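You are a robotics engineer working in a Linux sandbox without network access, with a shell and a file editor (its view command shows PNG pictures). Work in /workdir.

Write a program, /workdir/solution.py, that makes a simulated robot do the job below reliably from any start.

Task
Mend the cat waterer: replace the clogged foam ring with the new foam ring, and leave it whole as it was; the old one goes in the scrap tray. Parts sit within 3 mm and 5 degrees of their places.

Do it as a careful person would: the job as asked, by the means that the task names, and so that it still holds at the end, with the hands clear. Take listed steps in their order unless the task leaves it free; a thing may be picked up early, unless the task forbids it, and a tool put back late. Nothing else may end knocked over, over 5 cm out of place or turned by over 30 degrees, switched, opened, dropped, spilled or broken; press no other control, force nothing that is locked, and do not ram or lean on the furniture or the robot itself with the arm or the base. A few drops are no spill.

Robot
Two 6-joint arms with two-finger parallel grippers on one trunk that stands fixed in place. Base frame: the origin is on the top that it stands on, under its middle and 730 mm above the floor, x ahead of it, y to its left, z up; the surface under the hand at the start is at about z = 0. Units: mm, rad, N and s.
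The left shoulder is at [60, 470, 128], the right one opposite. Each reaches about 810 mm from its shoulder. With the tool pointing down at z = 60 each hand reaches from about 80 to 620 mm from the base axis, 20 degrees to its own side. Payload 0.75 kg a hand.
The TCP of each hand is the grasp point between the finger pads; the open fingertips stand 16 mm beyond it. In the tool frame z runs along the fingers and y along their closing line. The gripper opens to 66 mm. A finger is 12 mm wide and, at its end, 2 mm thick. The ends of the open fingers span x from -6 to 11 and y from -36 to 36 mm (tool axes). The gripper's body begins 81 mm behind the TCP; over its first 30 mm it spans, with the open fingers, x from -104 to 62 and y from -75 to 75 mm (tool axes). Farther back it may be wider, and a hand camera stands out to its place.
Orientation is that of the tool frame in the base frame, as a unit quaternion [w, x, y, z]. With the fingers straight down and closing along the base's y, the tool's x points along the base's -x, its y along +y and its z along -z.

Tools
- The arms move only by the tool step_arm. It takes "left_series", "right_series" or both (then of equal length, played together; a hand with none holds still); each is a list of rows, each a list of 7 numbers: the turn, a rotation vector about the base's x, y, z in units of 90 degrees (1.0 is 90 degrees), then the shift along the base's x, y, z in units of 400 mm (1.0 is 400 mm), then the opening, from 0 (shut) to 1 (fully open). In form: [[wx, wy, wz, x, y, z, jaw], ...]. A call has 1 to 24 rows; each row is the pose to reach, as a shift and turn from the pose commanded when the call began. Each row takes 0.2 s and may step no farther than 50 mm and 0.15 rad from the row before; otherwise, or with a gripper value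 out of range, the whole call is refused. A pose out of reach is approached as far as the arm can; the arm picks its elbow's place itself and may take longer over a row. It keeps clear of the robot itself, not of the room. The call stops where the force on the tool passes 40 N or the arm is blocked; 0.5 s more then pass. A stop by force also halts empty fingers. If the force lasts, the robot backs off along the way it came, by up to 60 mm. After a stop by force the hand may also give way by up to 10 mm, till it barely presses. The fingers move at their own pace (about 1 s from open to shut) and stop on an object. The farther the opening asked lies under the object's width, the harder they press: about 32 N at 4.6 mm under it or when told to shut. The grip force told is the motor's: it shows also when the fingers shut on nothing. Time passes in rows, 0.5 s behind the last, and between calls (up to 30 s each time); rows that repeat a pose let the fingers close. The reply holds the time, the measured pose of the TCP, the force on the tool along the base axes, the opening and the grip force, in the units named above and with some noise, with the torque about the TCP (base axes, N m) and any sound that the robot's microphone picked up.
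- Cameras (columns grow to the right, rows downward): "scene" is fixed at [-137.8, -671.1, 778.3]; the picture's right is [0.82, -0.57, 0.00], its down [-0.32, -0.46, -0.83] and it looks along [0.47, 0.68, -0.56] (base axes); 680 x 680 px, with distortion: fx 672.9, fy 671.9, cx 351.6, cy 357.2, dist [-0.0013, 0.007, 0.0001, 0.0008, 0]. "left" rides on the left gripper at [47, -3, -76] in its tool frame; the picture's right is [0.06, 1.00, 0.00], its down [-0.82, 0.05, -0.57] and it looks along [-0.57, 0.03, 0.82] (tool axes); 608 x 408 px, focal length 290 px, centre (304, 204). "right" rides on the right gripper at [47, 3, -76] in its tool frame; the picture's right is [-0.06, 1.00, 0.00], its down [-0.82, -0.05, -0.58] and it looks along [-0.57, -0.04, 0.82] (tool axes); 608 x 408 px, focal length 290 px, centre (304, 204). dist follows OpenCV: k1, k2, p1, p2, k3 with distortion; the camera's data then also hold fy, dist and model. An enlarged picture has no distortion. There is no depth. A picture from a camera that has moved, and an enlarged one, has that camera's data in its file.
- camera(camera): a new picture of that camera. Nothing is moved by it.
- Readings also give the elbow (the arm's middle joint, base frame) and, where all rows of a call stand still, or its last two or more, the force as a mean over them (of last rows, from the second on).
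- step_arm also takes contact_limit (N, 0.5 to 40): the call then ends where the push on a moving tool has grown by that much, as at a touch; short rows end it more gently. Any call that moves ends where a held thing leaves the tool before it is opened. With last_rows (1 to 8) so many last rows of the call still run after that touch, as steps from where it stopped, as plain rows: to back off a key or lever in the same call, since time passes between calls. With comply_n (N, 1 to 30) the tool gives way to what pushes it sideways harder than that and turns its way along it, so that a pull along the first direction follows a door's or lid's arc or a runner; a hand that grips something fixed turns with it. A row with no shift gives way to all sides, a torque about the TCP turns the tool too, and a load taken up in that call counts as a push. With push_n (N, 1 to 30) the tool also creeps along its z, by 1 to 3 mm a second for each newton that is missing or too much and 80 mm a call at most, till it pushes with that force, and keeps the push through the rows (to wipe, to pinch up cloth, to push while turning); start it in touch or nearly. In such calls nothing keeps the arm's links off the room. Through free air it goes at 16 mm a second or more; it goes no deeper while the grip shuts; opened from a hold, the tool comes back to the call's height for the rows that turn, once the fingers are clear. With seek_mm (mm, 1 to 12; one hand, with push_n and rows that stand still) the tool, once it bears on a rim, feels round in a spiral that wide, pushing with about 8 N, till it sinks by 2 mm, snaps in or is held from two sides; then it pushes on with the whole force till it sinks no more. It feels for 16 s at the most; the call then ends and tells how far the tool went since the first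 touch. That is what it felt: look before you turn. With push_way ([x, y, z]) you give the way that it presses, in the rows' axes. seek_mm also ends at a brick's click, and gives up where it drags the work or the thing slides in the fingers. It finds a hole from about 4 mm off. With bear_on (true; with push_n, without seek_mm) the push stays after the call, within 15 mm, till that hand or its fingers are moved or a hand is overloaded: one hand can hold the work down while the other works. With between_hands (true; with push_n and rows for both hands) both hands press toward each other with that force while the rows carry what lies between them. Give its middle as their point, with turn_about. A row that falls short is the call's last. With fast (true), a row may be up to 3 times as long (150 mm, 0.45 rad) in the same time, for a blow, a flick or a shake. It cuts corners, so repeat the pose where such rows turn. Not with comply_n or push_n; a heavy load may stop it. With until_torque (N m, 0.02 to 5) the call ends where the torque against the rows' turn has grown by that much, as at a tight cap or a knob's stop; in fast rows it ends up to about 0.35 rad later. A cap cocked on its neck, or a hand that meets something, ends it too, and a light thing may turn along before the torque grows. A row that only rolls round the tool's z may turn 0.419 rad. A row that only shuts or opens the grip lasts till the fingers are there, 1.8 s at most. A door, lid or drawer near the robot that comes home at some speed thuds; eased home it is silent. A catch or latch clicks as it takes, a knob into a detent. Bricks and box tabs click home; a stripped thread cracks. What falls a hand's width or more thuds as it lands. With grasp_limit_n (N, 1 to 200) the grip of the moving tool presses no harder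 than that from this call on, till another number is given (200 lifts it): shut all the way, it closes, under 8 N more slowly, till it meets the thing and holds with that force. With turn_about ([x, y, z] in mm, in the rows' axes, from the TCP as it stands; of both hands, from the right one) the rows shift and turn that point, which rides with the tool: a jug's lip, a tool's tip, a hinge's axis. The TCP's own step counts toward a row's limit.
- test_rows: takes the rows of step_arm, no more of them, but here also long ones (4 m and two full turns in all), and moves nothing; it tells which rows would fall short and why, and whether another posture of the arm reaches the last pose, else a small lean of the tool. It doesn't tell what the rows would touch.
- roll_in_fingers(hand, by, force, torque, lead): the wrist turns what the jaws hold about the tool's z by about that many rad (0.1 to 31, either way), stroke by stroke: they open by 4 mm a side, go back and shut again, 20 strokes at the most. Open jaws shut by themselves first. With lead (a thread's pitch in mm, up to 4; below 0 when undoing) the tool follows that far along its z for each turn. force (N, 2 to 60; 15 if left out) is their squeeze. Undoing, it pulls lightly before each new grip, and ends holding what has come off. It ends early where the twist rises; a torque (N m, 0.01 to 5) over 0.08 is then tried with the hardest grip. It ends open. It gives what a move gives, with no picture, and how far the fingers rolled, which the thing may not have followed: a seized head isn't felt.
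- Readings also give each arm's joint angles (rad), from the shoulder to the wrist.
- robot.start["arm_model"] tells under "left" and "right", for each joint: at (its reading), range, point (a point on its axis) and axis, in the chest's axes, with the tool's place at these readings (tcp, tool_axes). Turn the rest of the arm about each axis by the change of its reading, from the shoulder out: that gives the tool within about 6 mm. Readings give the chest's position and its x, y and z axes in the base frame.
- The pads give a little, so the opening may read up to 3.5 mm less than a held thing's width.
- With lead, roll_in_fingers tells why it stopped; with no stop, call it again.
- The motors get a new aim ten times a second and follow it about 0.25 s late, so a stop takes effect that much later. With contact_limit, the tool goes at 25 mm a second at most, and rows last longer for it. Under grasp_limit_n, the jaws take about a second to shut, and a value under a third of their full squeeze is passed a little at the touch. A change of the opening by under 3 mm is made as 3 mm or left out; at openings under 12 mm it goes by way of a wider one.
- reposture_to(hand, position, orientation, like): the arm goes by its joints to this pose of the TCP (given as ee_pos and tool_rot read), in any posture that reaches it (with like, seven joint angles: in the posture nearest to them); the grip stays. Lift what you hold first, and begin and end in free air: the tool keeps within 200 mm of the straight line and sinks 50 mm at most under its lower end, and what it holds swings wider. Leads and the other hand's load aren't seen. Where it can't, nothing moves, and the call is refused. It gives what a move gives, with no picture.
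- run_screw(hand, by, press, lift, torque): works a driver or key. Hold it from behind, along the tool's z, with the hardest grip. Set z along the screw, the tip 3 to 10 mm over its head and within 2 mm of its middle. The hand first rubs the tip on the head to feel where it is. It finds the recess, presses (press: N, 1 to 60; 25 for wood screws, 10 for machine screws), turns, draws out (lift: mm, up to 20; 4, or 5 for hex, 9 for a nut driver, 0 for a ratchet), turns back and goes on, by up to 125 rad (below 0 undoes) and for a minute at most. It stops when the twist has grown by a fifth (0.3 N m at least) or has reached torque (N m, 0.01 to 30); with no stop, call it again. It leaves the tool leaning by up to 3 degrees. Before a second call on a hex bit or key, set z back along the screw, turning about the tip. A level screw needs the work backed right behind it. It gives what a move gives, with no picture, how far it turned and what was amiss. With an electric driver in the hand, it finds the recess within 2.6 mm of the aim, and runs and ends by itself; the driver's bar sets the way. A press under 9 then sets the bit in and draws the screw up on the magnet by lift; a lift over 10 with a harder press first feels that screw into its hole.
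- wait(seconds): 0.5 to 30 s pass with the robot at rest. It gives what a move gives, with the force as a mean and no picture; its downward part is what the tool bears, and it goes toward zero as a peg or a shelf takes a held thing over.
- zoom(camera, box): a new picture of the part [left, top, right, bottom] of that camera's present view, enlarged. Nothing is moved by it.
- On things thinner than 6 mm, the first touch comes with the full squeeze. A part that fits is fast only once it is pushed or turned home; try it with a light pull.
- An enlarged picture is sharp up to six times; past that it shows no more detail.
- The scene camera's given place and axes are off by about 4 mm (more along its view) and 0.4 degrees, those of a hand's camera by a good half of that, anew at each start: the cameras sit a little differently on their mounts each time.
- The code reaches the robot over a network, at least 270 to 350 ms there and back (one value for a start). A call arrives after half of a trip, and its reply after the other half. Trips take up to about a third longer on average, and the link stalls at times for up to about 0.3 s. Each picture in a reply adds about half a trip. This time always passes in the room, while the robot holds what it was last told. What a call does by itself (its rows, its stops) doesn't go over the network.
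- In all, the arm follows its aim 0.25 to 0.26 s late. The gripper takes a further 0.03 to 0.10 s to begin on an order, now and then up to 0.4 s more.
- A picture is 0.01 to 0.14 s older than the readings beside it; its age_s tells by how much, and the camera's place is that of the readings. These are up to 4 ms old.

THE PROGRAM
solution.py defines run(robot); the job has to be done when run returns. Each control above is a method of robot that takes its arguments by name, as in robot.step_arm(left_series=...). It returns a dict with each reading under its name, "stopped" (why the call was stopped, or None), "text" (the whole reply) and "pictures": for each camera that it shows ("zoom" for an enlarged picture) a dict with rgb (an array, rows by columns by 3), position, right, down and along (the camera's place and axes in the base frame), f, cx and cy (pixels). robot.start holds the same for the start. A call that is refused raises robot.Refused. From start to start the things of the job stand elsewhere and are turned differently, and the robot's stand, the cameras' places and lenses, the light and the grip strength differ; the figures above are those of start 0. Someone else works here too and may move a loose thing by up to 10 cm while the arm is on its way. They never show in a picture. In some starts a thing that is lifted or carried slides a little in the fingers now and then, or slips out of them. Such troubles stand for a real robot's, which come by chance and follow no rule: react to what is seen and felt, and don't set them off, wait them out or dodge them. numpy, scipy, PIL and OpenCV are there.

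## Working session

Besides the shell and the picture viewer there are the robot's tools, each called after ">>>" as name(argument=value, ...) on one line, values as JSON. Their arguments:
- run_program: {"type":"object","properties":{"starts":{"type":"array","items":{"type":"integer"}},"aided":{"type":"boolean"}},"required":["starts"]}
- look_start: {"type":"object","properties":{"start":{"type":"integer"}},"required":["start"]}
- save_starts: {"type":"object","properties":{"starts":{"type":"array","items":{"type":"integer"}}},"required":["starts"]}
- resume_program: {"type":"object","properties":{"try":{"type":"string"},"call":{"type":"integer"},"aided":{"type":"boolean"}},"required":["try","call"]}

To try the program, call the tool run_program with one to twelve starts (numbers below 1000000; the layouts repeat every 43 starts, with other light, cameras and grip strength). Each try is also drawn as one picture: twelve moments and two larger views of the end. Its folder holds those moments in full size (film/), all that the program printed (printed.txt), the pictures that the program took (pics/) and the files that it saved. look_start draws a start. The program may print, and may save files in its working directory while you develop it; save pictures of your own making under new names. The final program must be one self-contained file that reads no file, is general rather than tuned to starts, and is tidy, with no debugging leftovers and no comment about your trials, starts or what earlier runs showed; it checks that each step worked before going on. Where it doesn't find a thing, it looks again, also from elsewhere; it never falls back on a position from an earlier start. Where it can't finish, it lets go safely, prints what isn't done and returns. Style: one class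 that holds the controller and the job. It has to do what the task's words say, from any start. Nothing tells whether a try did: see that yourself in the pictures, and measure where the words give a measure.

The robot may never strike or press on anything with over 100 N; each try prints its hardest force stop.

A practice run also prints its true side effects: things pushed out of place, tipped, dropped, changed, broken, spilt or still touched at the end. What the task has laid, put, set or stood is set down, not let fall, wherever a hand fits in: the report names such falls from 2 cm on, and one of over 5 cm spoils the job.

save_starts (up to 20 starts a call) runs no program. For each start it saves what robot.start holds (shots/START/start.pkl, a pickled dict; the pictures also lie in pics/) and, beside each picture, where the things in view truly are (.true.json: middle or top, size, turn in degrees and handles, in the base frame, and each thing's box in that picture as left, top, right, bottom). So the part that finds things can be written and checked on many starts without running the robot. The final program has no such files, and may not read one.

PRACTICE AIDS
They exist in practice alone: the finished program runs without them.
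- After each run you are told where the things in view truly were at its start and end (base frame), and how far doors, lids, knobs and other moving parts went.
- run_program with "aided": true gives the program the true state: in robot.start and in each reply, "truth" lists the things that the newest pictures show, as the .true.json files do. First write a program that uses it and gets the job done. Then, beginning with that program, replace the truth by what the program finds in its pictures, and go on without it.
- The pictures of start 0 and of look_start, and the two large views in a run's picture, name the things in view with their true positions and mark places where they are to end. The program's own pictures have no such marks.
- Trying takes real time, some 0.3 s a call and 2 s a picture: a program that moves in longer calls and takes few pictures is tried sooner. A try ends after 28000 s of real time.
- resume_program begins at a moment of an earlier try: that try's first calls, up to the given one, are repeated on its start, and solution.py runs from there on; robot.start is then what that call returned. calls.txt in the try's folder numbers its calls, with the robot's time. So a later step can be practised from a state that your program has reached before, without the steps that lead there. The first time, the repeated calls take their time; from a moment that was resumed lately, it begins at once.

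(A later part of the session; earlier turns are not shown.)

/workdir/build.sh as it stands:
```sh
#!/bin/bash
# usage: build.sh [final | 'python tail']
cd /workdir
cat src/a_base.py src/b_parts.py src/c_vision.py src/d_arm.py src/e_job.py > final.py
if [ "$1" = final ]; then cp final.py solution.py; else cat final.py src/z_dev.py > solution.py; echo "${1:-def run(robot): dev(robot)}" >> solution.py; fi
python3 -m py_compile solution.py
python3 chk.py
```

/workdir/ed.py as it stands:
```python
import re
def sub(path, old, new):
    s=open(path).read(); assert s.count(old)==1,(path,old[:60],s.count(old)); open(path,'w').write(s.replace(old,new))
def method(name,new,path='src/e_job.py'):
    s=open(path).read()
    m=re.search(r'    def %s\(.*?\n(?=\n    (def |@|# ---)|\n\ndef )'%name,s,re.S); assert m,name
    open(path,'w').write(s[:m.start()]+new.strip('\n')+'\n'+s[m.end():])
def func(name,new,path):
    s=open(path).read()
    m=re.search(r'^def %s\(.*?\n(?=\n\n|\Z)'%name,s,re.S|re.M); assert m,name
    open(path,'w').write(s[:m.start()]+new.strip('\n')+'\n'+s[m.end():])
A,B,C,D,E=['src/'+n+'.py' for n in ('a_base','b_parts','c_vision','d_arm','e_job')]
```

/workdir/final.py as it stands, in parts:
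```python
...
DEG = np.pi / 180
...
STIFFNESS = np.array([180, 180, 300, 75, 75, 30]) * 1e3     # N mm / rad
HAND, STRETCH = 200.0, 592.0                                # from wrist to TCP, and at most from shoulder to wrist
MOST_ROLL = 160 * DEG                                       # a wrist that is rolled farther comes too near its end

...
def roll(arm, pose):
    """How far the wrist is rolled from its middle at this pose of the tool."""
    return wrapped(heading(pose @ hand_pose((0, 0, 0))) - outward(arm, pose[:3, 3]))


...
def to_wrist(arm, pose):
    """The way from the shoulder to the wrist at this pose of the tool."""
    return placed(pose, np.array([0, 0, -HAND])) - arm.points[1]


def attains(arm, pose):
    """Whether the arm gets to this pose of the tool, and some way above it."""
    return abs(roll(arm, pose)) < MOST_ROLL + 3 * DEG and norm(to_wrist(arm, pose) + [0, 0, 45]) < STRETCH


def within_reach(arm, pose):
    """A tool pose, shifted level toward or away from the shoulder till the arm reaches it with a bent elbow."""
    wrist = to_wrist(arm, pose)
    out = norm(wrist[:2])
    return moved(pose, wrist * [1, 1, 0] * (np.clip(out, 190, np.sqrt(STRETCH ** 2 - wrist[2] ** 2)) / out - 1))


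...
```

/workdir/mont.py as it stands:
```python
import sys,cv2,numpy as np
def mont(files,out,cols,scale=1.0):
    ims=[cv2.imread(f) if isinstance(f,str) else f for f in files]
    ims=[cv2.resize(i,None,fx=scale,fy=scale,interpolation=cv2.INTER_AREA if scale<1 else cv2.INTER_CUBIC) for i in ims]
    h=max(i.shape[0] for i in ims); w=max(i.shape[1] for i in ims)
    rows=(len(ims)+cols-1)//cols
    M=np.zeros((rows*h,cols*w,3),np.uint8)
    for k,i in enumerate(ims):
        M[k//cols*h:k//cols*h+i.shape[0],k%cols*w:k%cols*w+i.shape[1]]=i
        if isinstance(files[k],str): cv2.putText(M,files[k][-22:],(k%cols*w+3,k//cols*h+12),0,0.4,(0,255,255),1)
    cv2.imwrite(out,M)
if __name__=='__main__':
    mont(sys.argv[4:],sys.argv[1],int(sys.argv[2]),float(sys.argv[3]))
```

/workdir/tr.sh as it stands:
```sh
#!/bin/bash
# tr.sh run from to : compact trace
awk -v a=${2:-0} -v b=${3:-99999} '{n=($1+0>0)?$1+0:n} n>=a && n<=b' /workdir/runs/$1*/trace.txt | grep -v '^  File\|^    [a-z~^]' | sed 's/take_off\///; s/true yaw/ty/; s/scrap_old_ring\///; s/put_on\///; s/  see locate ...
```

```bash
cd /workdir && cat > e8.py <<'EOF'
from ed import *
sub(D,'''    return abs(roll(arm, pose)) < MOST_ROLL + 3 * DEG and norm(to_wrist(arm, pose) + [0, 0, 45]) < STRETCH''',
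'''    return abs(roll(arm, pose)) < MOST_ROLL + 3 * DEG and FOLD < norm(to_wrist(arm, pose) + [0, 0, 45]) < STRETCH''')
sub(D,'np.clip(out, 190, ','np.clip(out, FOLD, ')
sub(D,'''HAND, STRETCH = 200.0, 592.0                                # from wrist to TCP, and at most from shoulder to wrist
''','''HAND = 200.0                                                # from the wrist to the TCP
FOLD, STRETCH = 190.0, 592.0                                # from the shoulder to the wrist, at least and at most
''')
EOF
python3 e8.py && ./build.sh
```

```text
(no output)
```

>>> run_program(starts=[101,102,103,104,105,106,107,108,109,110,111,112])

```text
start 101: the program ran to its end; ended at 687 s after 309 calls; force stops 0; side effects: none; picture: runs/065_start101/film.png
truly, at the start (base frame, mm): new foam ring middle [285.0, -78.0, 25.0], turned -151.0 degrees; filter tray middle [360.0, 150.0, 77.0], turned -90.0 degrees; carbon filter middle [360.0, 150.0, 77.0], turned -90.0 degrees; steel top middle [360.0, 150.0, 91.0], turned -90.0 degrees; flower spout middle [360.0, 150.0, 131.0], turned -90.0 degrees; scrap top [310.0, 420.0, 13.0], turned -90.0 degrees; scrap tray middle [310.0, 420.0, 22.0], turned -90.0 degrees; red shorts middle [304.0, -429.0, 34.0], its own corners (two of the hem, then the upper outer ends) [[258.0, -419.0, 1.0], [267.0, -548.0, 1.0], [371.0, -547.0, 5.0], [397.0, -399.0, 2.0]], the middle of its top edge [324.0, -505.0, 1.0], 18% lying open; address label middle [240.0, 660.0, 77.0], turned -90.0 degrees; label feeder middle [266.0, 660.0, 40.0], turned -90.0 degrees; waterer basin middle [360.0, 150.0, 44.0], turned -90.0 degrees; grey project board middle [360.0, 150.0, 5.0], turned -90.0 degrees; toy fish middle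 [97.0, 615.0, 13.0], turned -5.0 degrees; cat waterer leaflet middle [657.0, 150.0, 133.0], turned -90.0 degrees
truly, at the end (base frame, mm): filter tray middle [360.0, 151.0, 77.0], turned -90.0 degrees; carbon filter middle [360.0, 151.0, 77.0], turned -90.0 degrees; steel top middle [360.0, 152.0, 91.0], turned -90.0 degrees; flower spout middle [360.0, 151.0, 131.0], turned -90.0 degrees; clogged foam ring middle [309.0, 416.0, 29.0], turned -90.0 degrees; scrap top [310.0, 420.0, 13.0], turned -90.0 degrees; scrap tray middle [310.0, 420.0, 22.0], turned -90.0 degrees; red shorts middle [304.0, -429.0, 34.0], its own corners (two of the hem, then the upper outer ends) [[258.0, -419.0, 1.0], [267.0, -548.0, 1.0], [371.0, -547.0, 5.0], [397.0, -399.0, 2.0]], the middle of its top edge [324.0, -505.0, 1.0], 18% lying open; address label middle [240.0, 660.0, 77.0], turned -90.0 degrees; label feeder middle [266.0, 660.0, 40.0], turned -90.0 degrees; waterer basin middle [360.0, 151.0, 44.0], turned -90.0 degrees; toy fish middle [97.0, 615.0, 13.0], turned -5.0 degrees; grey project board middle [360.0, 150.0, 5.0], turned -90.0 degrees
The waterer is mended.
calls 309 time 686.4

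start 102: the program ran to its end; ended at 840 s after 387 calls; force stops 0; side effects: none; picture: runs/065_start102/film.png
truly, at the start (base frame, mm): new foam ring middle [297.0, -57.0, 25.0], turned -179.0 degrees; filter tray middle [360.0, 200.0, 77.0], turned -90.0 degrees; carbon filter middle [360.0, 200.0, 77.0], turned -90.0 degrees; steel top middle [360.0, 200.0, 91.0], turned -90.0 degrees; flower spout middle [360.0, 200.0, 131.0], turned -90.0 degrees; scrap top [310.0, 470.0, 13.0], turned -90.0 degrees; red shorts middle [304.0, -379.0, 34.0], its own corners (two of the hem, then the upper outer ends) [[258.0, -369.0, 1.0], [267.0, -498.0, 1.0], [371.0, -497.0, 5.0], [397.0, -349.0, 2.0]], the middle of its top edge [324.0, -455.0, 1.0], 18% lying open; waterer basin middle [360.0, 200.0, 44.0], turned -90.0 degrees; grey project board middle [360.0, 200.0, 5.0], turned -90.0 degrees; scrap tray middle [310.0, 470.0, 22.0], turned -90.0 degrees
truly, at the end (base frame, mm): filter tray middle [360.0, 200.0, 77.0], turned -95.0 degrees; carbon filter middle [360.0, 199.0, 77.0], turned -90.0 degrees; steel top middle [361.0, 199.0, 91.0], turned -90.0 degrees; flower spout middle [360.0, 200.0, 131.0], turned -90.0 degrees; clogged foam ring middle [312.0, 468.0, 29.0], turned -91.0 degrees; scrap top [310.0, 470.0, 13.0], turned -90.0 degrees; red shorts middle [304.0, -379.0, 34.0], its own corners (two of the hem, then the upper outer ends) [[258.0, -369.0, 1.0], [267.0, -498.0, 1.0], [371.0, -497.0, 5.0], [397.0, -349.0, 2.0]], the middle of its top edge [324.0, -455.0, 1.0], 18% lying open; waterer basin middle [360.0, 200.0, 44.0], turned -90.0 degrees; grey project board middle [360.0, 200.0, 5.0], turned -90.0 degrees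; scrap tray middle [310.0, 470.0, 22.0], turned -90.0 degrees
The new foam ring is no longer where it was.
The carbon filter has turned as it was let go.
The waterer is mended.
calls 387 time 839.4

start 103: the program ran to its end; ended at 704 s after 318 calls; force stops 0; side effects: none; picture: runs/065_start103/film.png
truly, at the start (base frame, mm): new foam ring middle [277.0, -39.0, 25.0], turned 26.0 degrees; filter tray middle [360.0, 150.0, 77.0], turned -90.0 degrees; carbon filter middle [360.0, 150.0, 77.0], turned -90.0 degrees; steel top middle [360.0, 150.0, 91.0], turned -90.0 degrees; riser tube middle [360.0, 150.0, 90.0], turned -90.0 degrees; flower spout middle [360.0, 150.0, 131.0], turned -90.0 degrees; scrap top [310.0, 420.0, 13.0], turned -90.0 degrees; red shorts middle [304.0, -429.0, 34.0], its own corners (two of the hem, then the upper outer ends) [[258.0, -419.0, 1.0], [267.0, -548.0, 1.0], [371.0, -547.0, 5.0], [397.0, -399.0, 2.0]], the middle of its top edge [324.0, -505.0, 1.0], 18% lying open; scrap tray middle [310.0, 420.0, 22.0], turned -90.0 degrees; address label middle [240.0, 660.0, 77.0], turned -90.0 degrees; waterer basin middle [360.0, 150.0, 44.0], turned -90.0 degrees; label feeder middle [266.0, 660.0, 40.0], turned -90.0 degrees; grey project board middle [360.0, 150.0, 5.0], turned -90.0 degrees; toy fish middle [97.0, 615.0, 13.0], turned -5.0 degrees
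truly, at the end (base frame, mm): filter tray middle [361.0, 150.0, 77.0], turned -90.0 degrees; carbon filter middle [362.0, 149.0, 77.0], turned -90.0 degrees; steel top middle [362.0, 150.0, 91.0], turned -90.0 degrees; flower spout middle [360.0, 150.0, 131.0], turned -90.0 degrees; clogged foam ring middle [310.0, 420.0, 29.0], turned -89.0 degrees; scrap top [310.0, 420.0, 13.0], turned -90.0 degrees; red shorts middle [304.0, -429.0, 34.0], its own corners (two of the hem, then the upper outer ends) [[258.0, -419.0, 1.0], [267.0, -548.0, 1.0], [371.0, -547.0, 5.0], [397.0, -399.0, 2.0]], the middle of its top edge [324.0, -505.0, 1.0], 18% lying open; scrap tray middle [310.0, 420.0, 22.0], turned -90.0 degrees; address label middle [240.0, 660.0, 77.0], turned -90.0 degrees; waterer basin middle [360.0, 150.0, 44.0], turned -90.0 degrees; label feeder middle [266.0, 660.0, 40.0], turned -90.0 degrees; grey project board middle [360.0, 150.0, 5.0], turned -90.0 degrees; toy fish middle [97.0, 615.0, 13.0], turned -5.0 degrees
The new foam ring is no longer where it was.
The waterer is mended.
calls 318 time 704.1

start 104: the program ran to its end; ended at 600 s after 289 calls; force stops 0; side effects: none; picture: runs/065_start104/film.png
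truly, at the start (base frame, mm): new foam ring middle [291.0, 1.0, 25.0], turned 140.0 degrees; filter tray middle [360.0, 150.0, 77.0], turned -90.0 degrees; steel top middle [360.0, 150.0, 91.0], turned -90.0 degrees; flower spout middle [360.0, 150.0, 131.0], turned -90.0 degrees; scrap top [310.0, 420.0, 13.0], turned -90.0 degrees; scrap tray middle [310.0, 420.0, 22.0], turned -90.0 degrees; red shorts middle [304.0, -429.0, 34.0], its own corners (two of the hem, then the upper outer ends) [[258.0, -419.0, 1.0], [267.0, -548.0, 1.0], [371.0, -547.0, 5.0], [397.0, -399.0, 2.0]], the middle of its top edge [324.0, -505.0, 1.0], 18% lying open; address label middle [240.0, 660.0, 77.0], turned -90.0 degrees; label feeder middle [266.0, 660.0, 40.0], turned -90.0 degrees; waterer basin middle [360.0, 150.0, 44.0], turned -90.0 degrees; grey project board middle [360.0, 150.0, 5.0], turned -90.0 degrees; toy fish middle [97.0, 615.0, 13.0], turned -5.0 degrees; cat waterer leaflet middle [657.0, 150.0, 133.0], turned -90.0 degrees
truly, at the end (base frame, mm): filter tray middle [362.0, 150.0, 77.0], turned -90.0 degrees; carbon filter middle [362.0, 150.0, 77.0], turned -90.0 degrees; steel top middle [361.0, 150.0, 91.0], turned -90.0 degrees; flower spout middle [361.0, 150.0, 131.0], turned -90.0 degrees; clogged foam ring middle [309.0, 420.0, 29.0], turned -91.0 degrees; scrap top [310.0, 420.0, 13.0], turned -90.0 degrees; scrap tray middle [310.0, 420.0, 22.0], turned -90.0 degrees; red shorts middle [304.0, -429.0, 34.0], its own corners (two of the hem, then the upper outer ends) [[258.0, -419.0, 1.0], [267.0, -548.0, 1.0], [371.0, -547.0, 5.0], [397.0, -399.0, 2.0]], the middle of its top edge [324.0, -505.0, 1.0], 18% lying open; address label middle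 [240.0, 660.0, 77.0], turned -90.0 degrees; label feeder middle [266.0, 660.0, 40.0], turned -90.0 degrees; waterer basin middle [361.0, 150.0, 44.0], turned -91.0 degrees; grey project board middle [360.0, 150.0, 5.0], turned -90.0 degrees; cat waterer leaflet middle [657.0, 150.0, 133.0], turned -90.0 degrees; toy fish middle [97.0, 615.0, 13.0], turned -5.0 degrees
truly, parts that move: small brown carton right top flap turns from 90 (shut) to 0 (open) degrees: -0 at the start, -0 to -0 on the way, -0 at the end; small brown carton back top flap turns from 90 (shut) to 0 (open) degrees: 0 at the start, 0 to 0 on the way, 0 at the end; small brown carton right wall turns from 90 (shut) to 0 (open) degrees: 2 at the start, 2 to 2 on the way, 2 at the end
The waterer is mended.
calls 289 time 600.2

start 105: the program ran to its end; ended at 611 s after 281 calls; force stops 0; side effects: none; picture: runs/065_start105/film.png
truly, at the start (base frame, mm): new foam ring middle [219.0, -125.0, 25.0], turned -89.0 degrees; filter tray middle [360.0, 150.0, 77.0], turned -90.0 degrees; carbon filter middle [360.0, 150.0, 77.0], turned -90.0 degrees; steel top middle [360.0, 150.0, 91.0], turned -90.0 degrees; riser tube middle [360.0, 150.0, 90.0], turned -90.0 degrees; flower spout middle [360.0, 150.0, 131.0], turned -90.0 degrees; scrap top [310.0, 420.0, 13.0], turned -90.0 degrees; red shorts middle [304.0, -429.0, 34.0], its own corners (two of the hem, then the upper outer ends) [[258.0, -419.0, 1.0], [267.0, -548.0, 1.0], [371.0, -547.0, 5.0], [397.0, -399.0, 2.0]], the middle of its top edge [324.0, -505.0, 1.0], 18% lying open; waterer basin middle [360.0, 150.0, 44.0], turned -90.0 degrees; scrap tray middle [310.0, 420.0, 22.0], turned -90.0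 degrees; grey project board middle [360.0, 150.0, 5.0], turned -90.0 degrees; cat waterer leaflet middle [657.0, 150.0, 133.0], turned -90.0 degrees; address label middle [240.0, 660.0, 77.0], turned -90.0 degrees
truly, at the end (base frame, mm): filter tray middle [360.0, 152.0, 77.0], turned -89.0 degrees; carbon filter middle [361.0, 150.0, 77.0], turned -90.0 degrees; steel top middle [361.0, 150.0, 91.0], turned -90.0 degrees; flower spout middle [360.0, 152.0, 131.0], turned -90.0 degrees; clogged foam ring middle [312.0, 420.0, 29.0], turned -91.0 degrees; scrap top [310.0, 420.0, 13.0], turned -90.0 degrees; red shorts middle [304.0, -429.0, 34.0], its own corners (two of the hem, then the upper outer ends) [[258.0, -419.0, 1.0], [267.0, -548.0, 1.0], [371.0, -547.0, 5.0], [397.0, -399.0, 2.0]], the middle of its top edge [324.0, -505.0, 1.0], 18% lying open; waterer basin middle [360.0, 152.0, 44.0], turned -90.0 degrees; scrap tray middle [310.0, 420.0, 22.0], turned -90.0 degrees; grey project board middle [360.0, 150.0, 5.0], turned -90.0 degrees; cat waterer leaflet middle [657.0, 150.0, 133.0], turned -90.0 degrees
The waterer is mended.
calls 281 time 610.5

start 106: the program ran to its end; ended at 611 s after 275 calls; force stops 0; side effects: none; picture: runs/065_start106/film.png
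truly, at the start (base frame, mm): new foam ring middle [286.0, -9.0, 25.0], turned 107.0 degrees; filter tray middle [360.0, 150.0, 77.0], turned -90.0 degrees; carbon filter middle [360.0, 150.0, 77.0], turned -90.0 degrees; steel top middle [360.0, 150.0, 91.0], turned -90.0 degrees; riser tube middle [360.0, 150.0, 90.0], turned -90.0 degrees; flower spout middle [360.0, 150.0, 131.0], turned -90.0 degrees; scrap top [310.0, 420.0, 13.0], turned -90.0 degrees; scrap tray middle [310.0, 420.0, 22.0], turned -90.0 degrees; red shorts middle [304.0, -429.0, 34.0], its own corners (two of the hem, then the upper outer ends) [[258.0, -419.0, 1.0], [267.0, -548.0, 1.0], [371.0, -547.0, 5.0], [397.0, -399.0, 2.0]], the middle of its top edge [324.0, -505.0, 1.0], 18% lying open; waterer basin middle [360.0, 150.0, 44.0], turned -90.0 degrees; address label middle [240.0, 660.0, 77.0], turned -90.0 degrees; grey project board middle [360.0, 150.0, 5.0], turned -90.0 degrees; label feeder middle [266.0, 660.0, 40.0], turned -90.0 degrees; toy fish middle [97.0, 615.0, 13.0], turned -5.0 degrees
truly, at the end (base frame, mm): filter tray middle [360.0, 151.0, 77.0], turned -90.0 degrees; carbon filter middle [361.0, 151.0, 77.0], turned -90.0 degrees; steel top middle [362.0, 150.0, 91.0], turned -90.0 degrees; flower spout middle [360.0, 150.0, 131.0], turned -90.0 degrees; clogged foam ring middle [311.0, 419.0, 29.0], turned -90.0 degrees; scrap top [310.0, 420.0, 13.0], turned -90.0 degrees; red shorts middle [304.0, -429.0, 34.0], its own corners (two of the hem, then the upper outer ends) [[258.0, -419.0, 1.0], [267.0, -548.0, 1.0], [371.0, -547.0, 5.0], [397.0, -399.0, 2.0]], the middle of its top edge [324.0, -505.0, 1.0], 18% lying open; scrap tray middle [310.0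, 420.0, 22.0], turned -90.0 degrees; waterer basin middle [360.0, 150.0, 44.0], turned -90.0 degrees; address label middle [240.0, 660.0, 77.0], turned -90.0 degrees; grey project board middle [360.0, 150.0, 5.0], turned -90.0 degrees; label feeder middle [266.0, 660.0, 40.0], turned -90.0 degrees; toy fish middle [97.0, 615.0, 13.0], turned -5.0 degrees
The waterer is mended.
calls 275 time 611.0

start 107: the program ran to its end; ended at 701 s after 333 calls; force stops 0; side effects: none; picture: runs/065_start107/film.png
truly, at the start (base frame, mm): new foam ring middle [215.0, -56.0, 25.0], turned -81.0 degrees; filter tray middle [360.0, 150.0, 77.0], turned -90.0 degrees; carbon filter middle [360.0, 150.0, 77.0], turned -90.0 degrees; steel top middle [360.0, 150.0, 91.0], turned -90.0 degrees; riser tube middle [360.0, 150.0, 90.0], turned -90.0 degrees; flower spout middle [360.0, 150.0, 131.0], turned -90.0 degrees; scrap top [310.0, 420.0, 13.0], turned -90.0 degrees; red shorts middle [304.0, -429.0, 34.0], its own corners (two of the hem, then the upper outer ends) [[258.0, -419.0, 1.0], [267.0, -548.0, 1.0], [371.0, -547.0, 5.0], [397.0, -399.0, 2.0]], the middle of its top edge [324.0, -505.0, 1.0], 18% lying open; scrap tray middle [310.0, 420.0, 22.0], turned -90.0 degrees; waterer basin middle [360.0, 150.0, 44.0], turned -90.0 degrees; grey project board middle [360.0, 150.0, 5.0], turned -90.0 degrees; address label middle [240.0, 660.0, 77.0], turned -90.0 degrees
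truly, at the end (base frame, mm): filter tray middle [361.0, 150.0, 77.0], turned -96.0 degrees; carbon filter middle [361.0, 150.0, 77.0], turned -90.0 degrees; steel top middle [361.0, 149.0, 91.0], turned -89.0 degrees; flower spout middle [361.0, 150.0, 131.0], turned -90.0 degrees; clogged foam ring middle [313.0, 418.0, 29.0], turned -91.0 degrees; scrap top [310.0, 420.0, 13.0], turned -90.0 degrees; red shorts middle [304.0, -429.0, 34.0], its own corners (two of the hem, then the upper outer ends) [[258.0, -419.0, 1.0], [267.0, -548.0, 1.0], [371.0, -547.0, 5.0], [397.0, -399.0, 2.0]], the middle of its top edge [324.0, -505.0, 1.0], 18% lying open; scrap tray middle [310.0, 420.0, 22.0], turned -90.0 degrees; waterer basin middle [361.0, 150.0, 44.0], turned -91.0 degrees; grey project board middle [360.0, 150.0, 5.0], turned -90.0 degrees; address label middle [240.0, 660.0, 77.0], turned -90.0 degrees
The carbon filter has turned as it was let go.
The waterer is mended.
calls 333 time 701.0

start 108: the program ran to its end; ended at 613 s after 284 calls; force stops 0; side effects: none; picture: runs/065_start108/film.png
truly, at the start (base frame, mm): new foam ring middle [234.0, -15.0, 25.0], turned -80.0 degrees; filter tray middle [360.0, 150.0, 77.0], turned -90.0 degrees; carbon filter middle [360.0, 150.0, 77.0], turned -90.0 degrees; steel top middle [360.0, 150.0, 91.0], turned -90.0 degrees; riser tube middle [360.0, 150.0, 90.0], turned -90.0 degrees; flower spout middle [360.0, 150.0, 131.0], turned -90.0 degrees; scrap top [310.0, 420.0, 13.0], turned -90.0 degrees; red shorts middle [304.0, -429.0, 34.0], its own corners (two of the hem, then the upper outer ends) [[258.0, -419.0, 1.0], [267.0, -548.0, 1.0], [371.0, -547.0, 5.0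], [397.0, -399.0, 2.0]], the middle of its top edge [324.0, -505.0, 1.0], 18% lying open; scrap tray middle [310.0, 420.0, 22.0], turned -90.0 degrees; waterer basin middle [360.0, 150.0, 44.0], turned -90.0 degrees; grey project board middle [360.0, 150.0, 5.0], turned -90.0 degrees; address label middle [240.0, 660.0, 77.0], turned -90.0 degrees
truly, at the end (base frame, mm): filter tray middle [360.0, 150.0, 77.0], turned -90.0 degrees; carbon filter middle [359.0, 150.0, 77.0], turned -90.0 degrees; steel top middle [360.0, 150.0, 91.0], turned -90.0 degrees; flower spout middle [360.0, 151.0, 131.0], turned -90.0 degrees; clogged foam ring middle [310.0, 419.0, 29.0], turned -90.0 degrees; scrap top [310.0, 420.0, 13.0], turned -90.0 degrees; red shorts middle [304.0, -429.0, 34.0], its own corners (two of the hem, then the upper outer ends) [[258.0, -419.0, 1.0], [267.0, -548.0, 1.0], [371.0, -547.0, 5.0], [397.0, -399.0, 2.0]], the middle of its top edge [324.0, -505.0, 1.0], 18% lying open; scrap tray middle [310.0, 420.0, 22.0], turned -90.0 degrees; waterer basin middle [360.0, 151.0, 44.0], turned -90.0 degrees; grey project board middle [360.0, 150.0, 5.0], turned -90.0 degrees
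truly, parts that move: small brown carton back wall turns from 90 (shut) to 0 (open) degrees: 178 at the start, 178 to 178 on the way, 178 at the end
The waterer is mended.
calls 284 time 613.3

start 109: the program ran to its end; ended at 711 s after 320 calls; force stops 0; side effects: none; picture: runs/065_start109/film.png
truly, at the start (base frame, mm): new foam ring middle [313.0, -131.0, 25.0], turned 81.0 degrees; filter tray middle [360.0, 150.0, 77.0], turned -90.0 degrees; carbon filter middle [360.0, 150.0, 77.0], turned -90.0 degrees; steel top middle [360.0, 150.0, 91.0], turned -90.0 degrees; riser tube middle [360.0, 150.0, 90.0], turned -90.0 degrees; flower spout middle [360.0, 150.0, 131.0], turned -90.0 degrees; scrap top [310.0, 420.0, 13.0], turned -90.0 degrees; red shorts middle [304.0, -429.0, 34.0], its own corners (two of the hem, then the upper outer ends) [[258.0, -419.0, 1.0], [267.0, -548.0, 1.0], [371.0, -547.0, 5.0], [397.0, -399.0, 2.0]], the middle of its top edge [324.0, -505.0, 1.0], 18% lying open; scrap tray middle [310.0, 420.0, 22.0], turned -90.0 degrees; waterer basin middle [360.0, 150.0, 44.0], turned -90.0 degrees; address label middle [240.0, 660.0, 77.0], turned -90.0 degrees; grey project board middle [360.0, 150.0, 5.0], turned -90.0 degrees; label feeder middle [266.0, 660.0, 40.0], turned -90.0 degrees; toy fish middle [97.0, 615.0, 13.0], turned -5.0 degrees
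truly, at the end (base frame, mm): filter tray middle [360.0, 150.0, 77.0], turned -90.0 degrees; carbon filter middle [361.0, 149.0, 77.0], turned -90.0 degrees; steel top middle [361.0, 149.0, 91.0], turned -90.0 degrees; flower spout middle [360.0, 150.0, 131.0], turned -90.0 degrees; clogged foam ring middle [313.0, 418.0, 29.0], turned -90.0 degrees; scrap top [310.0, 420.0, 13.0], turned -90.0 degrees; red shorts middle [304.0, -429.0, 34.0], its own corners (two of the hem, then the upper outer ends) [[258.0, -419.0, 1.0], [267.0, -548.0, 1.0], [371.0, -547.0, 5.0], [397.0, -399.0, 2.0]], the middle of its top edge [324.0, -505.0, 1.0], 18% lying open; scrap tray middle [310.0, 420.0, 22.0], turned -90.0 degrees; waterer basin middle [360.0, 150.0, 44.0], turned -90.0 degrees; address label middle [240.0, 660.0, 77.0], turned -90.0 degrees; grey project board middle [360.0, 150.0, 5.0], turned -90.0 degrees; label feeder middle [266.0, 660.0, 40.0], turned -90.0 degrees
The new foam ring slipped from the fingers.
The waterer is mended.
calls 320 time 710.8

start 110: the program ran to its end; ended at 804 s after 360 calls; force stops 0; side effects: none; picture: runs/065_start110/film.png
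truly, at the start (base frame, mm): new foam ring middle [236.0, -81.0, 25.0], turned 73.0 degrees; filter tray middle [360.0, 150.0, 77.0], turned -90.0 degrees; steel top middle [360.0, 150.0, 91.0], turned -90.0 degrees; flower spout middle [360.0, 150.0, 131.0], turned -90.0 degrees; scrap top [310.0, 420.0, 13.0], turned -90.0 degrees; scrap tray middle [310.0, 420.0, 22.0], turned -90.0 degrees; red shorts middle [304.0, -429.0, 34.0], its own corners (two of the hem, then the upper outer ends) [[258.0, -419.0, 1.0], [267.0, -548.0, 1.0], [371.0, -547.0, 5.0], [397.0, -399.0, 2.0]], the middle of its top edge [324.0, -505.0, 1.0], 18% lying open; address label middle [240.0, 660.0, 77.0], turned -90.0 degrees; label feeder middle [266.0, 660.0, 40.0], turned -90.0 degrees; waterer basin middle [360.0, 150.0, 44.0], turned -90.0 degrees; grey project board middle [360.0, 150.0, 5.0], turned -90.0 degrees; cat waterer leaflet middle [657.0, 150.0, 133.0], turned -90.0 degrees; toy fish middle [97.0, 615.0, 13.0], turned -5.0 degrees
truly, at the end (base frame, mm): filter tray middle [361.0, 150.0, 77.0], turned -89.0 degrees; carbon filter middle [360.0, 149.0, 77.0], turned -90.0 degrees; steel top middle [361.0, 149.0, 91.0], turned -90.0 degrees; flower spout middle [360.0, 150.0, 131.0], turned -90.0 degrees; clogged foam ring middle [311.0, 417.0, 29.0], turned -92.0 degrees; scrap top [310.0, 420.0, 13.0], turned -90.0 degrees; scrap tray middle [310.0, 420.0, 22.0], turned -90.0 degrees; red shorts middle [304.0, -429.0, 34.0], its own corners (two of the hem, then the upper outer ends) [[258.0, -419.0, 1.0], [267.0, -548.0, 1.0], [371.0, -547.0, 5.0], [397.0, -399.0, 2.0]], the middle of its top edge [324.0, -505.0, 1.0], 18% lying open; address label middle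 [240.0, 660.0, 77.0], turned -90.0 degrees; label feeder middle [266.0, 660.0, 40.0], turned -90.0 degrees; waterer basin middle [360.0, 150.0, 44.0], turned -90.0 degrees; grey project board middle [360.0, 150.0, 5.0], turned -90.0 degrees; cat waterer leaflet middle [657.0, 150.0, 133.0], turned -90.0 degrees
The filter tray slipped from the fingers.
The carbon filter is not in its place.
The waterer is mended.
calls 360 time 803.5

start 111: the program ran to its end; ended at 662 s after 297 calls; force stops 0; side effects: none; picture: runs/065_start111/film.png
truly, at the start (base frame, mm): new foam ring middle [232.0, -44.0, 25.0], turned -64.0 degrees; filter tray middle [360.0, 150.0, 77.0], turned -90.0 degrees; carbon filter middle [360.0, 150.0, 77.0], turned -90.0 degrees; steel top middle [360.0, 150.0, 91.0], turned -90.0 degrees; riser tube middle [360.0, 150.0, 90.0], turned -90.0 degrees; flower spout middle [360.0, 150.0, 131.0], turned -90.0 degrees; scrap top [310.0, 420.0, 13.0], turned -90.0 degrees; red shorts middle [304.0, -429.0, 34.0], its own corners (two of the hem, then the upper outer ends) [[258.0, -419.0, 1.0], [267.0, -548.0, 1.0], [371.0, -547.0, 5.0], [397.0, -399.0, 2.0]], the middle of its top edge [324.0, -505.0, 1.0], 18% lying open; scrap tray middle [310.0, 420.0, 22.0], turned -90.0 degrees; address label middle [240.0, 660.0, 77.0], turned -90.0 degrees; label feeder middle [266.0, 660.0, 40.0], turned -90.0 degrees; waterer basin middle [360.0, 150.0, 44.0], turned -90.0 degrees; grey project board middle [360.0, 150.0, 5.0], turned -90.0 degrees
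truly, at the end (base frame, mm): filter tray middle [360.0, 150.0, 77.0], turned -90.0 degrees; carbon filter middle [361.0, 151.0, 77.0], turned -90.0 degrees; steel top middle [361.0, 150.0, 91.0], turned -90.0 degrees; flower spout middle [360.0, 151.0, 131.0], turned -90.0 degrees; clogged foam ring middle [308.0, 418.0, 29.0], turned -90.0 degrees; scrap top [310.0, 420.0, 13.0], turned -90.0 degrees; red shorts middle [304.0, -429.0, 34.0], its own corners (two of the hem, then the upper outer ends) [[258.0, -419.0, 1.0], [267.0, -548.0, 1.0], [371.0, -547.0, 5.0], [397.0, -399.0, 2.0]], the middle of its top edge [324.0, -505.0, 1.0], 18% lying open; scrap tray middle [310.0, 420.0, 22.0], turned -90.0 degrees; address label middle [240.0, 660.0, 77.0], turned -90.0 degrees; label feeder middle [266.0, 660.0, 40.0], turned -90.0 degrees; waterer basin middle [360.0, 151.0, 44.0], turned -90.0 degrees; grey project board middle [360.0, 150.0, 5.0], turned -90.0 degrees
truly, parts that move: small brown carton back top flap turns from 90 (shut) to 0 (open) degrees: 0 at the start, 0 to 0 on the way, 0 at the end; small brown carton back wall turns from 90 (shut) to 0 (open) degrees: 178 at the start, 178 to 178 on the way, 178 at the end
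The waterer is mended.
calls 297 time 661.8

start 112: the program ran to its end; ended at 620 s after 290 calls; force stops 0; side effects: none; picture: runs/065_start112/film.png
truly, at the start (base frame, mm): new foam ring middle [285.0, -63.0, 25.0], turned -143.0 degrees; filter tray middle [360.0, 150.0, 77.0], turned -90.0 degrees; carbon filter middle [360.0, 150.0, 77.0], turned -90.0 degrees; steel top middle [360.0, 150.0, 91.0], turned -90.0 degrees; riser tube middle [360.0, 150.0, 90.0], turned -90.0 degrees; flower spout middle [360.0, 150.0, 131.0], turned -90.0 degrees; scrap top [310.0, 420.0, 13.0], turned -90.0 degrees; red shorts middle [304.0, -429.0, 34.0], its own corners (two of the hem, then the upper outer ends) [[258.0, -419.0, 1.0], [267.0, -548.0, 1.0], [371.0, -547.0, 5.0], [397.0, -399.0, 2.0]], the middle of its top edge [324.0, -505.0, 1.0], 18% lying open; scrap tray middle [310.0, 420.0, 22.0], turned -90.0 degrees; waterer basin middle [360.0, 150.0, 44.0], turned -90.0 degrees; grey project board middle [360.0, 150.0, 5.0], turned -90.0 degrees; address label middle [240.0, 660.0, 77.0], turned -90.0 degrees; label feeder middle [266.0, 660.0, 40.0], turned -90.0 degrees
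truly, at the end (base frame, mm): filter tray middle [359.0, 151.0, 77.0], turned -92.0 degrees; carbon filter middle [359.0, 151.0, 77.0], turned -92.0 degrees; steel top middle [360.0, 150.0, 91.0], turned -91.0 degrees; flower spout middle [359.0, 151.0, 131.0], turned -91.0 degrees; clogged foam ring middle [311.0, 418.0, 29.0], turned -95.0 degrees; scrap top [310.0, 420.0, 13.0], turned -90.0 degrees; red shorts middle [304.0, -429.0, 34.0], its own corners (two of the hem, then the upper outer ends) [[258.0, -419.0, 1.0], [267.0, -548.0, 1.0], [371.0, -547.0, 5.0], [397.0, -399.0, 2.0]], the middle of its top edge [324.0, -505.0, 1.0], 18% lying open; scrap tray middle [310.0, 420.0, 22.0], turned -90.0 degrees; waterer basin middle [359.0, 151.0, 44.0], turned -91.0 degrees; grey project board middle [360.0, 150.0, 5.0], turned -90.0 degrees; address label middle [240.0, 660.0, 77.0], turned -90.0 degrees
The waterer is mended.
calls 290 time 620.2
```

```bash
cd /workdir && cp -r src src_065 && for r in 102 107; do n=$(grep -B1 "has turned" runs/065_start$r/trace.txt | head -1 | cut -d' ' -f1); ./tr.sh 065_start$r $((n-28)) $((n+3)) | cut -c1-160; echo; done
```

```text
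262 L put_in/insert/settle [364.2 203.7 89.6] F [-0.58, 0.16, 1.74] gap 30.4 33.1 
263 L put_in/insert/settle [363.5 204.4 89.3] F [-1.94, 1.0, 2.19] gap 30.4 32.9 
264 L put_in/insert/settle [363.8 204.1 89.2] F [-3.7, 3.6, 4.05] gap 30.4 33.3 
265 L put_in/insert/settle [364. 204. 89.2] F [-3.44, 3.12, 0.38] gap 30.4 32.7 
266 L put_in/release/set_jaw [365. 203.8 89. ] F [-1.53, 1.75, 0.15] gap 52.1 0.0 
267 L put_in/release/rise [365.2 204.1 142.4] F [0.09, -0.02, -1.84] gap 52.1 0.0 
268 L put_in/sits/find/travel [323.3 201.5 177.4] F [1.79, -1.73, 1.09] gap 66.1 0.1 
269 see waterer [361.7 204.1 8.8] [-0. 0. -8.7] q 0.58 
269 ref waterer [362.7 204.3 8.1] [0. -0. -8.7] q 0.55 
269 see filter tray [361.7 204.1 8.8] [0. -0. -8.7] q 0.75 
270 L take/find/travel [59.5 227.8 130.4] F [0.43, 0.42, 1.2] gap 66.1 0.0 
271 see carbon filter [98.5 222.8 -53. ] [0.2 -0.1 -30. ] q 0.63 
272 L take/grasp/close_on/travel [101. 220. 74.9] F [0.32, 0.15, 1.44] gap 66.1 0.1 
273 see carbon filter [99.4 223.6 -53.6] [0.2 0. -30. ] q 0.64 
274 L take/grasp/close_on/settle [101.3 221.1 58.1] F [0.43, -0.31, 2.06] gap 61.9 0.1 
275 L take/grasp/close_on/lower [103.5 221.9 29.5] F [-0.2, -0.54, 1.96] gap 61.9 0.0 
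276 L take/grasp/close_on/settle [103.1 222.4 28.9] F [0.5, -0.98, 0.74] gap 61.9 0.0 
277 L take/grasp/close_on/set_jaw [102.3 222.4 28.8] F [0.11, -1.0, 0.4] gap 40.2 32.9 
278 L take/grasp/rise [100. 222.3 170.5] F [0.47, -0.43, -2.54] gap 40.2 33.1 
279 L put_in/insert/travel [361. 202.1 166.3] F [-2.84, 2.03, -1.27] gap 40.2 32.6 
280 see carbon filter [356.9 203.9 83.5] [-0.1 1.2 -30.3] q 0.65 
281 L put_in/insert/settle [365.4 203.2 166.9] F [-1.84, 2.0, -1.17] gap 40.2 33.1 
282 L put_in/insert/settle [365.7 202.1 166.6] F [-0.66, 1.0, -0.56] gap 40.2 33.0 
283 L put_in/insert/settle [365.6 201.9 166.6] F [1.49, -1.41, -0.72] gap 40.2 32.7 
284 L put_in/insert/settle [365.6 201.9 166.6] F [2.45, -2.44, 0.03] gap 40.2 33.4 
285 L put_in/insert/lower [362.8 204.5 94.4] F [0.62, -0.22, 1.07] gap 40.2 32.6 
286 L put_in/insert/settle [365.1 202.6 92.1] F [-3.25, 2.86, 2.26] gap 40.2 32.5 
287 L put_in/release/set_jaw [366. 201. 90.8] F [-0.5, 0.53, 0.47] gap 61.9 0.1 
288 L put_in/release/rise [366.7 200.6 143.7] F [0.19, -0.25, -2.11] gap 61.9 0.0 
289 L put_in/sits/find/travel [321.8 201.4 180.6] F [1.76, -1.57, 1.12] gap 66.1 0.1 
290 see waterer [360.2 203.7 10.5] [-0.2 0.1 -9.1] q 0.47 
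290 ref waterer [362.7 204.4 8.1] [-0.1 -0. -9.1] q 0.57 
290 see carbon filter [360.4 203.9 10.6] [0.1 -0.1 -9.1] q 0.68 
!! The carbon filter has turned as it was let go.
291 L withdraw/set_jaw [321.8 201.4 180.6] F [1.6, -1.36, 1.17] gap 66.1 0.1 
292 L withdraw/rise [321.3 202. 193.6] F [0.34, -0.47, -1.84] gap 66.1 0.2 
293 R withdraw/set_jaw [312.5 -122.9 236.4] F [-0.4, -0.75, -0.62] gap 66.1 0.0 

218 L put_in/insert/settle [358.9 147.1 89.3] F [-4.85, 6.05, 1.63] gap 30.3 32.9 
219 L put_in/insert/settle [359.4 145.7 89.3] F [-2.74, 3.42, 4.7] gap 30.3 32.6 
220 L put_in/insert/settle [359.4 145.6 89.3] F [-2.68, 3.5, 7.72] gap 30.3 33.6 
221 L put_in/insert/settle [359.4 145.5 89.1] F [-1.86, 1.55, 6.48] gap 30.3 32.5 
222 L put_in/release/set_jaw [360.3 144.7 88.9] F [0.03, 0.07, 1.03] gap 52.2 0.2 
223 L put_in/release/rise [362.6 142.4 144. ] F [0.22, -0.56, -1.75] gap 52.2 0.1 
224 L put_in/sits/find/travel [316.5 143.6 174.6] F [1.59, -1.81, 0.97] gap 65.9 0.2 
225 see waterer [356.3 144.9 8.9] [-0.3 0.1 7.8] q 0.60 
225 ref waterer [357.3 145.6 8. ] [-0. 0. 7.8] q 0.60 
225 see filter tray [356.3 145. 8.9] [-0. 0.1 7.8] q 0.77 
226 L take/find/travel [59.2 176.2 134.1] F [-0.17, -0.34, 1.25] gap 65.9 0.0 
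227 see carbon filter [96.2 174.1 -52.6] [0.2 -0.1 28.4] q 0.69 
228 L take/grasp/close_on/travel [95.9 177.5 73.5] F [-0.29, -0.13, 0.9] gap 65.9 0.0 
229 see carbon filter [96.7 174.5 -53.2] [0.2 -0. 28.5] q 0.69 
230 L take/grasp/close_on/settle [99.5 175.2 58.8] F [0.14, 0.09, 1.47] gap 62.2 0.0 
231 L take/grasp/close_on/lower [99.5 174.6 30.4] F [-0.25, -0.58, 1.36] gap 62.2 0.0 
232 L take/grasp/close_on/set_jaw [99.2 175. 29.5] F [-0.09, 0.15, 5.37] gap 40.3 33.2 
233 L take/grasp/rise [99.7 173.8 172.9] F [-0.03, -0.47, -2.37] gap 40.3 33.1 
234 L put_in/insert/travel [359.5 146.4 167.4] F [-2.48, 2.33, -1.54] gap 40.3 33.4 
235 see carbon filter [356.4 145.6 84.3] [0.3 0.8 28.9] q 0.60 
236 L put_in/insert/settle [359.7 145.8 168.5] F [3.15, -3.01, 0.68] gap 40.3 32.6 
237 L put_in/insert/settle [359.5 146.4 166.8] F [3.29, -3.28, 0.46] gap 40.3 33.2 
238 L put_in/insert/lower [356.9 148.6 91.8] F [0.58, -0.56, 3.06] gap 40.3 33.2 
239 L put_in/insert/settle [357.6 147.5 91.8] F [-2.45, 2.76, 1.77] gap 40.3 32.6 
240 L put_in/insert/settle [359.6 145.8 91.7] F [-3.41, 2.92, 2.47] gap 40.3 33.1 
241 L put_in/insert/settle [358.4 146.3 91.6] F [2.81, -3.12, 0.44] gap 40.3 33.6 
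242 L put_in/insert/settle [358.5 146.3 91.7] F [-1.79, 0.85, 1.49] gap 40.3 33.1 
243 L put_in/release/set_jaw [359.1 147.4 89.3] F [-2.55, 2.58, -0.11] gap 62.5 0.1 
244 L put_in/release/rise [360.9 146.4 145.4] F [0.2, -0.1, -2.07] gap 62.5 0.1 
245 L put_in/sits/find/travel [317.9 145.8 178. ] F [0.87, -0.75, 1.21] gap 65.9 0.1 
246 see waterer [357.7 145.4 8.2] [0.1 -0. -7.8] q 0.48 
246 ref waterer [357.7 145.2 7.7] [0.1 0.1 -7.7] q 0.72 
246 see carbon filter [357.6 145.9 9.8] [-0. 0. -7.3] q 0.71 
!! The carbon filter has turned as it was let go.
247 L withdraw/set_jaw [317.9 145.8 178. ] F [0.29, -0.29, 0.98] gap 65.9 0.0 
248 L withdraw/rise [318.2 145.1 194.1] F [0.26, -0.35, -1.92] gap 65.9 0.0 
249 R withdraw/set_jaw [309.2 -182.4 247.4] F [0.56, 0.57, 0.73] gap 65.9 0.0 
```

```bash
cd /workdir && cat cb.py | head -30; cat vw.py; python3 vw.py 065_start102:269,280,290 065_start107:225,235,246
```

```text
import glob,re,sys,subprocess
for d in sorted(glob.glob('runs/0[2-9][0-9]_start*')):
    if d[5:8] not in sys.argv[1:]: continue
    t=subprocess.run(['./tr.sh',d[5:],'0','999'],capture_output=True,text=True).stdout
    r=[(int(m[0]),float(m[1].split()[-1])) for m in re.findall(r'(\d+) see carbon filter \[[^\]]*\] \[([^\]]*)\] q 0\.[5-9]',t)]
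    print(d[5:], ' '.join(f'{(a+60)%60-30:.1f}' for n,a in r))
import sys,pickle,cv2
from mont import mont
ims=[]
for a in sys.argv[1:]:
    run,ns=a.split(':'); log=pickle.load(open(f'runs/{run}/log.pkl','rb'))
    for n in ns.split(','):
        n=int(n)
        while not log[n][2].get('pictures'): n+=1
        for k,p in log[n][2]['pictures'].items():
            im=cv2.imdecode(p['png'],1)[...,::-1].copy()
            if k=='scene': im=cv2.resize(im,(408,408))
            cv2.putText(im,f'{run} {n} {k}',(3,14),0,.5,(0,255,255),1); ims.append(im); break
mont(ims,'o.png',2)
```

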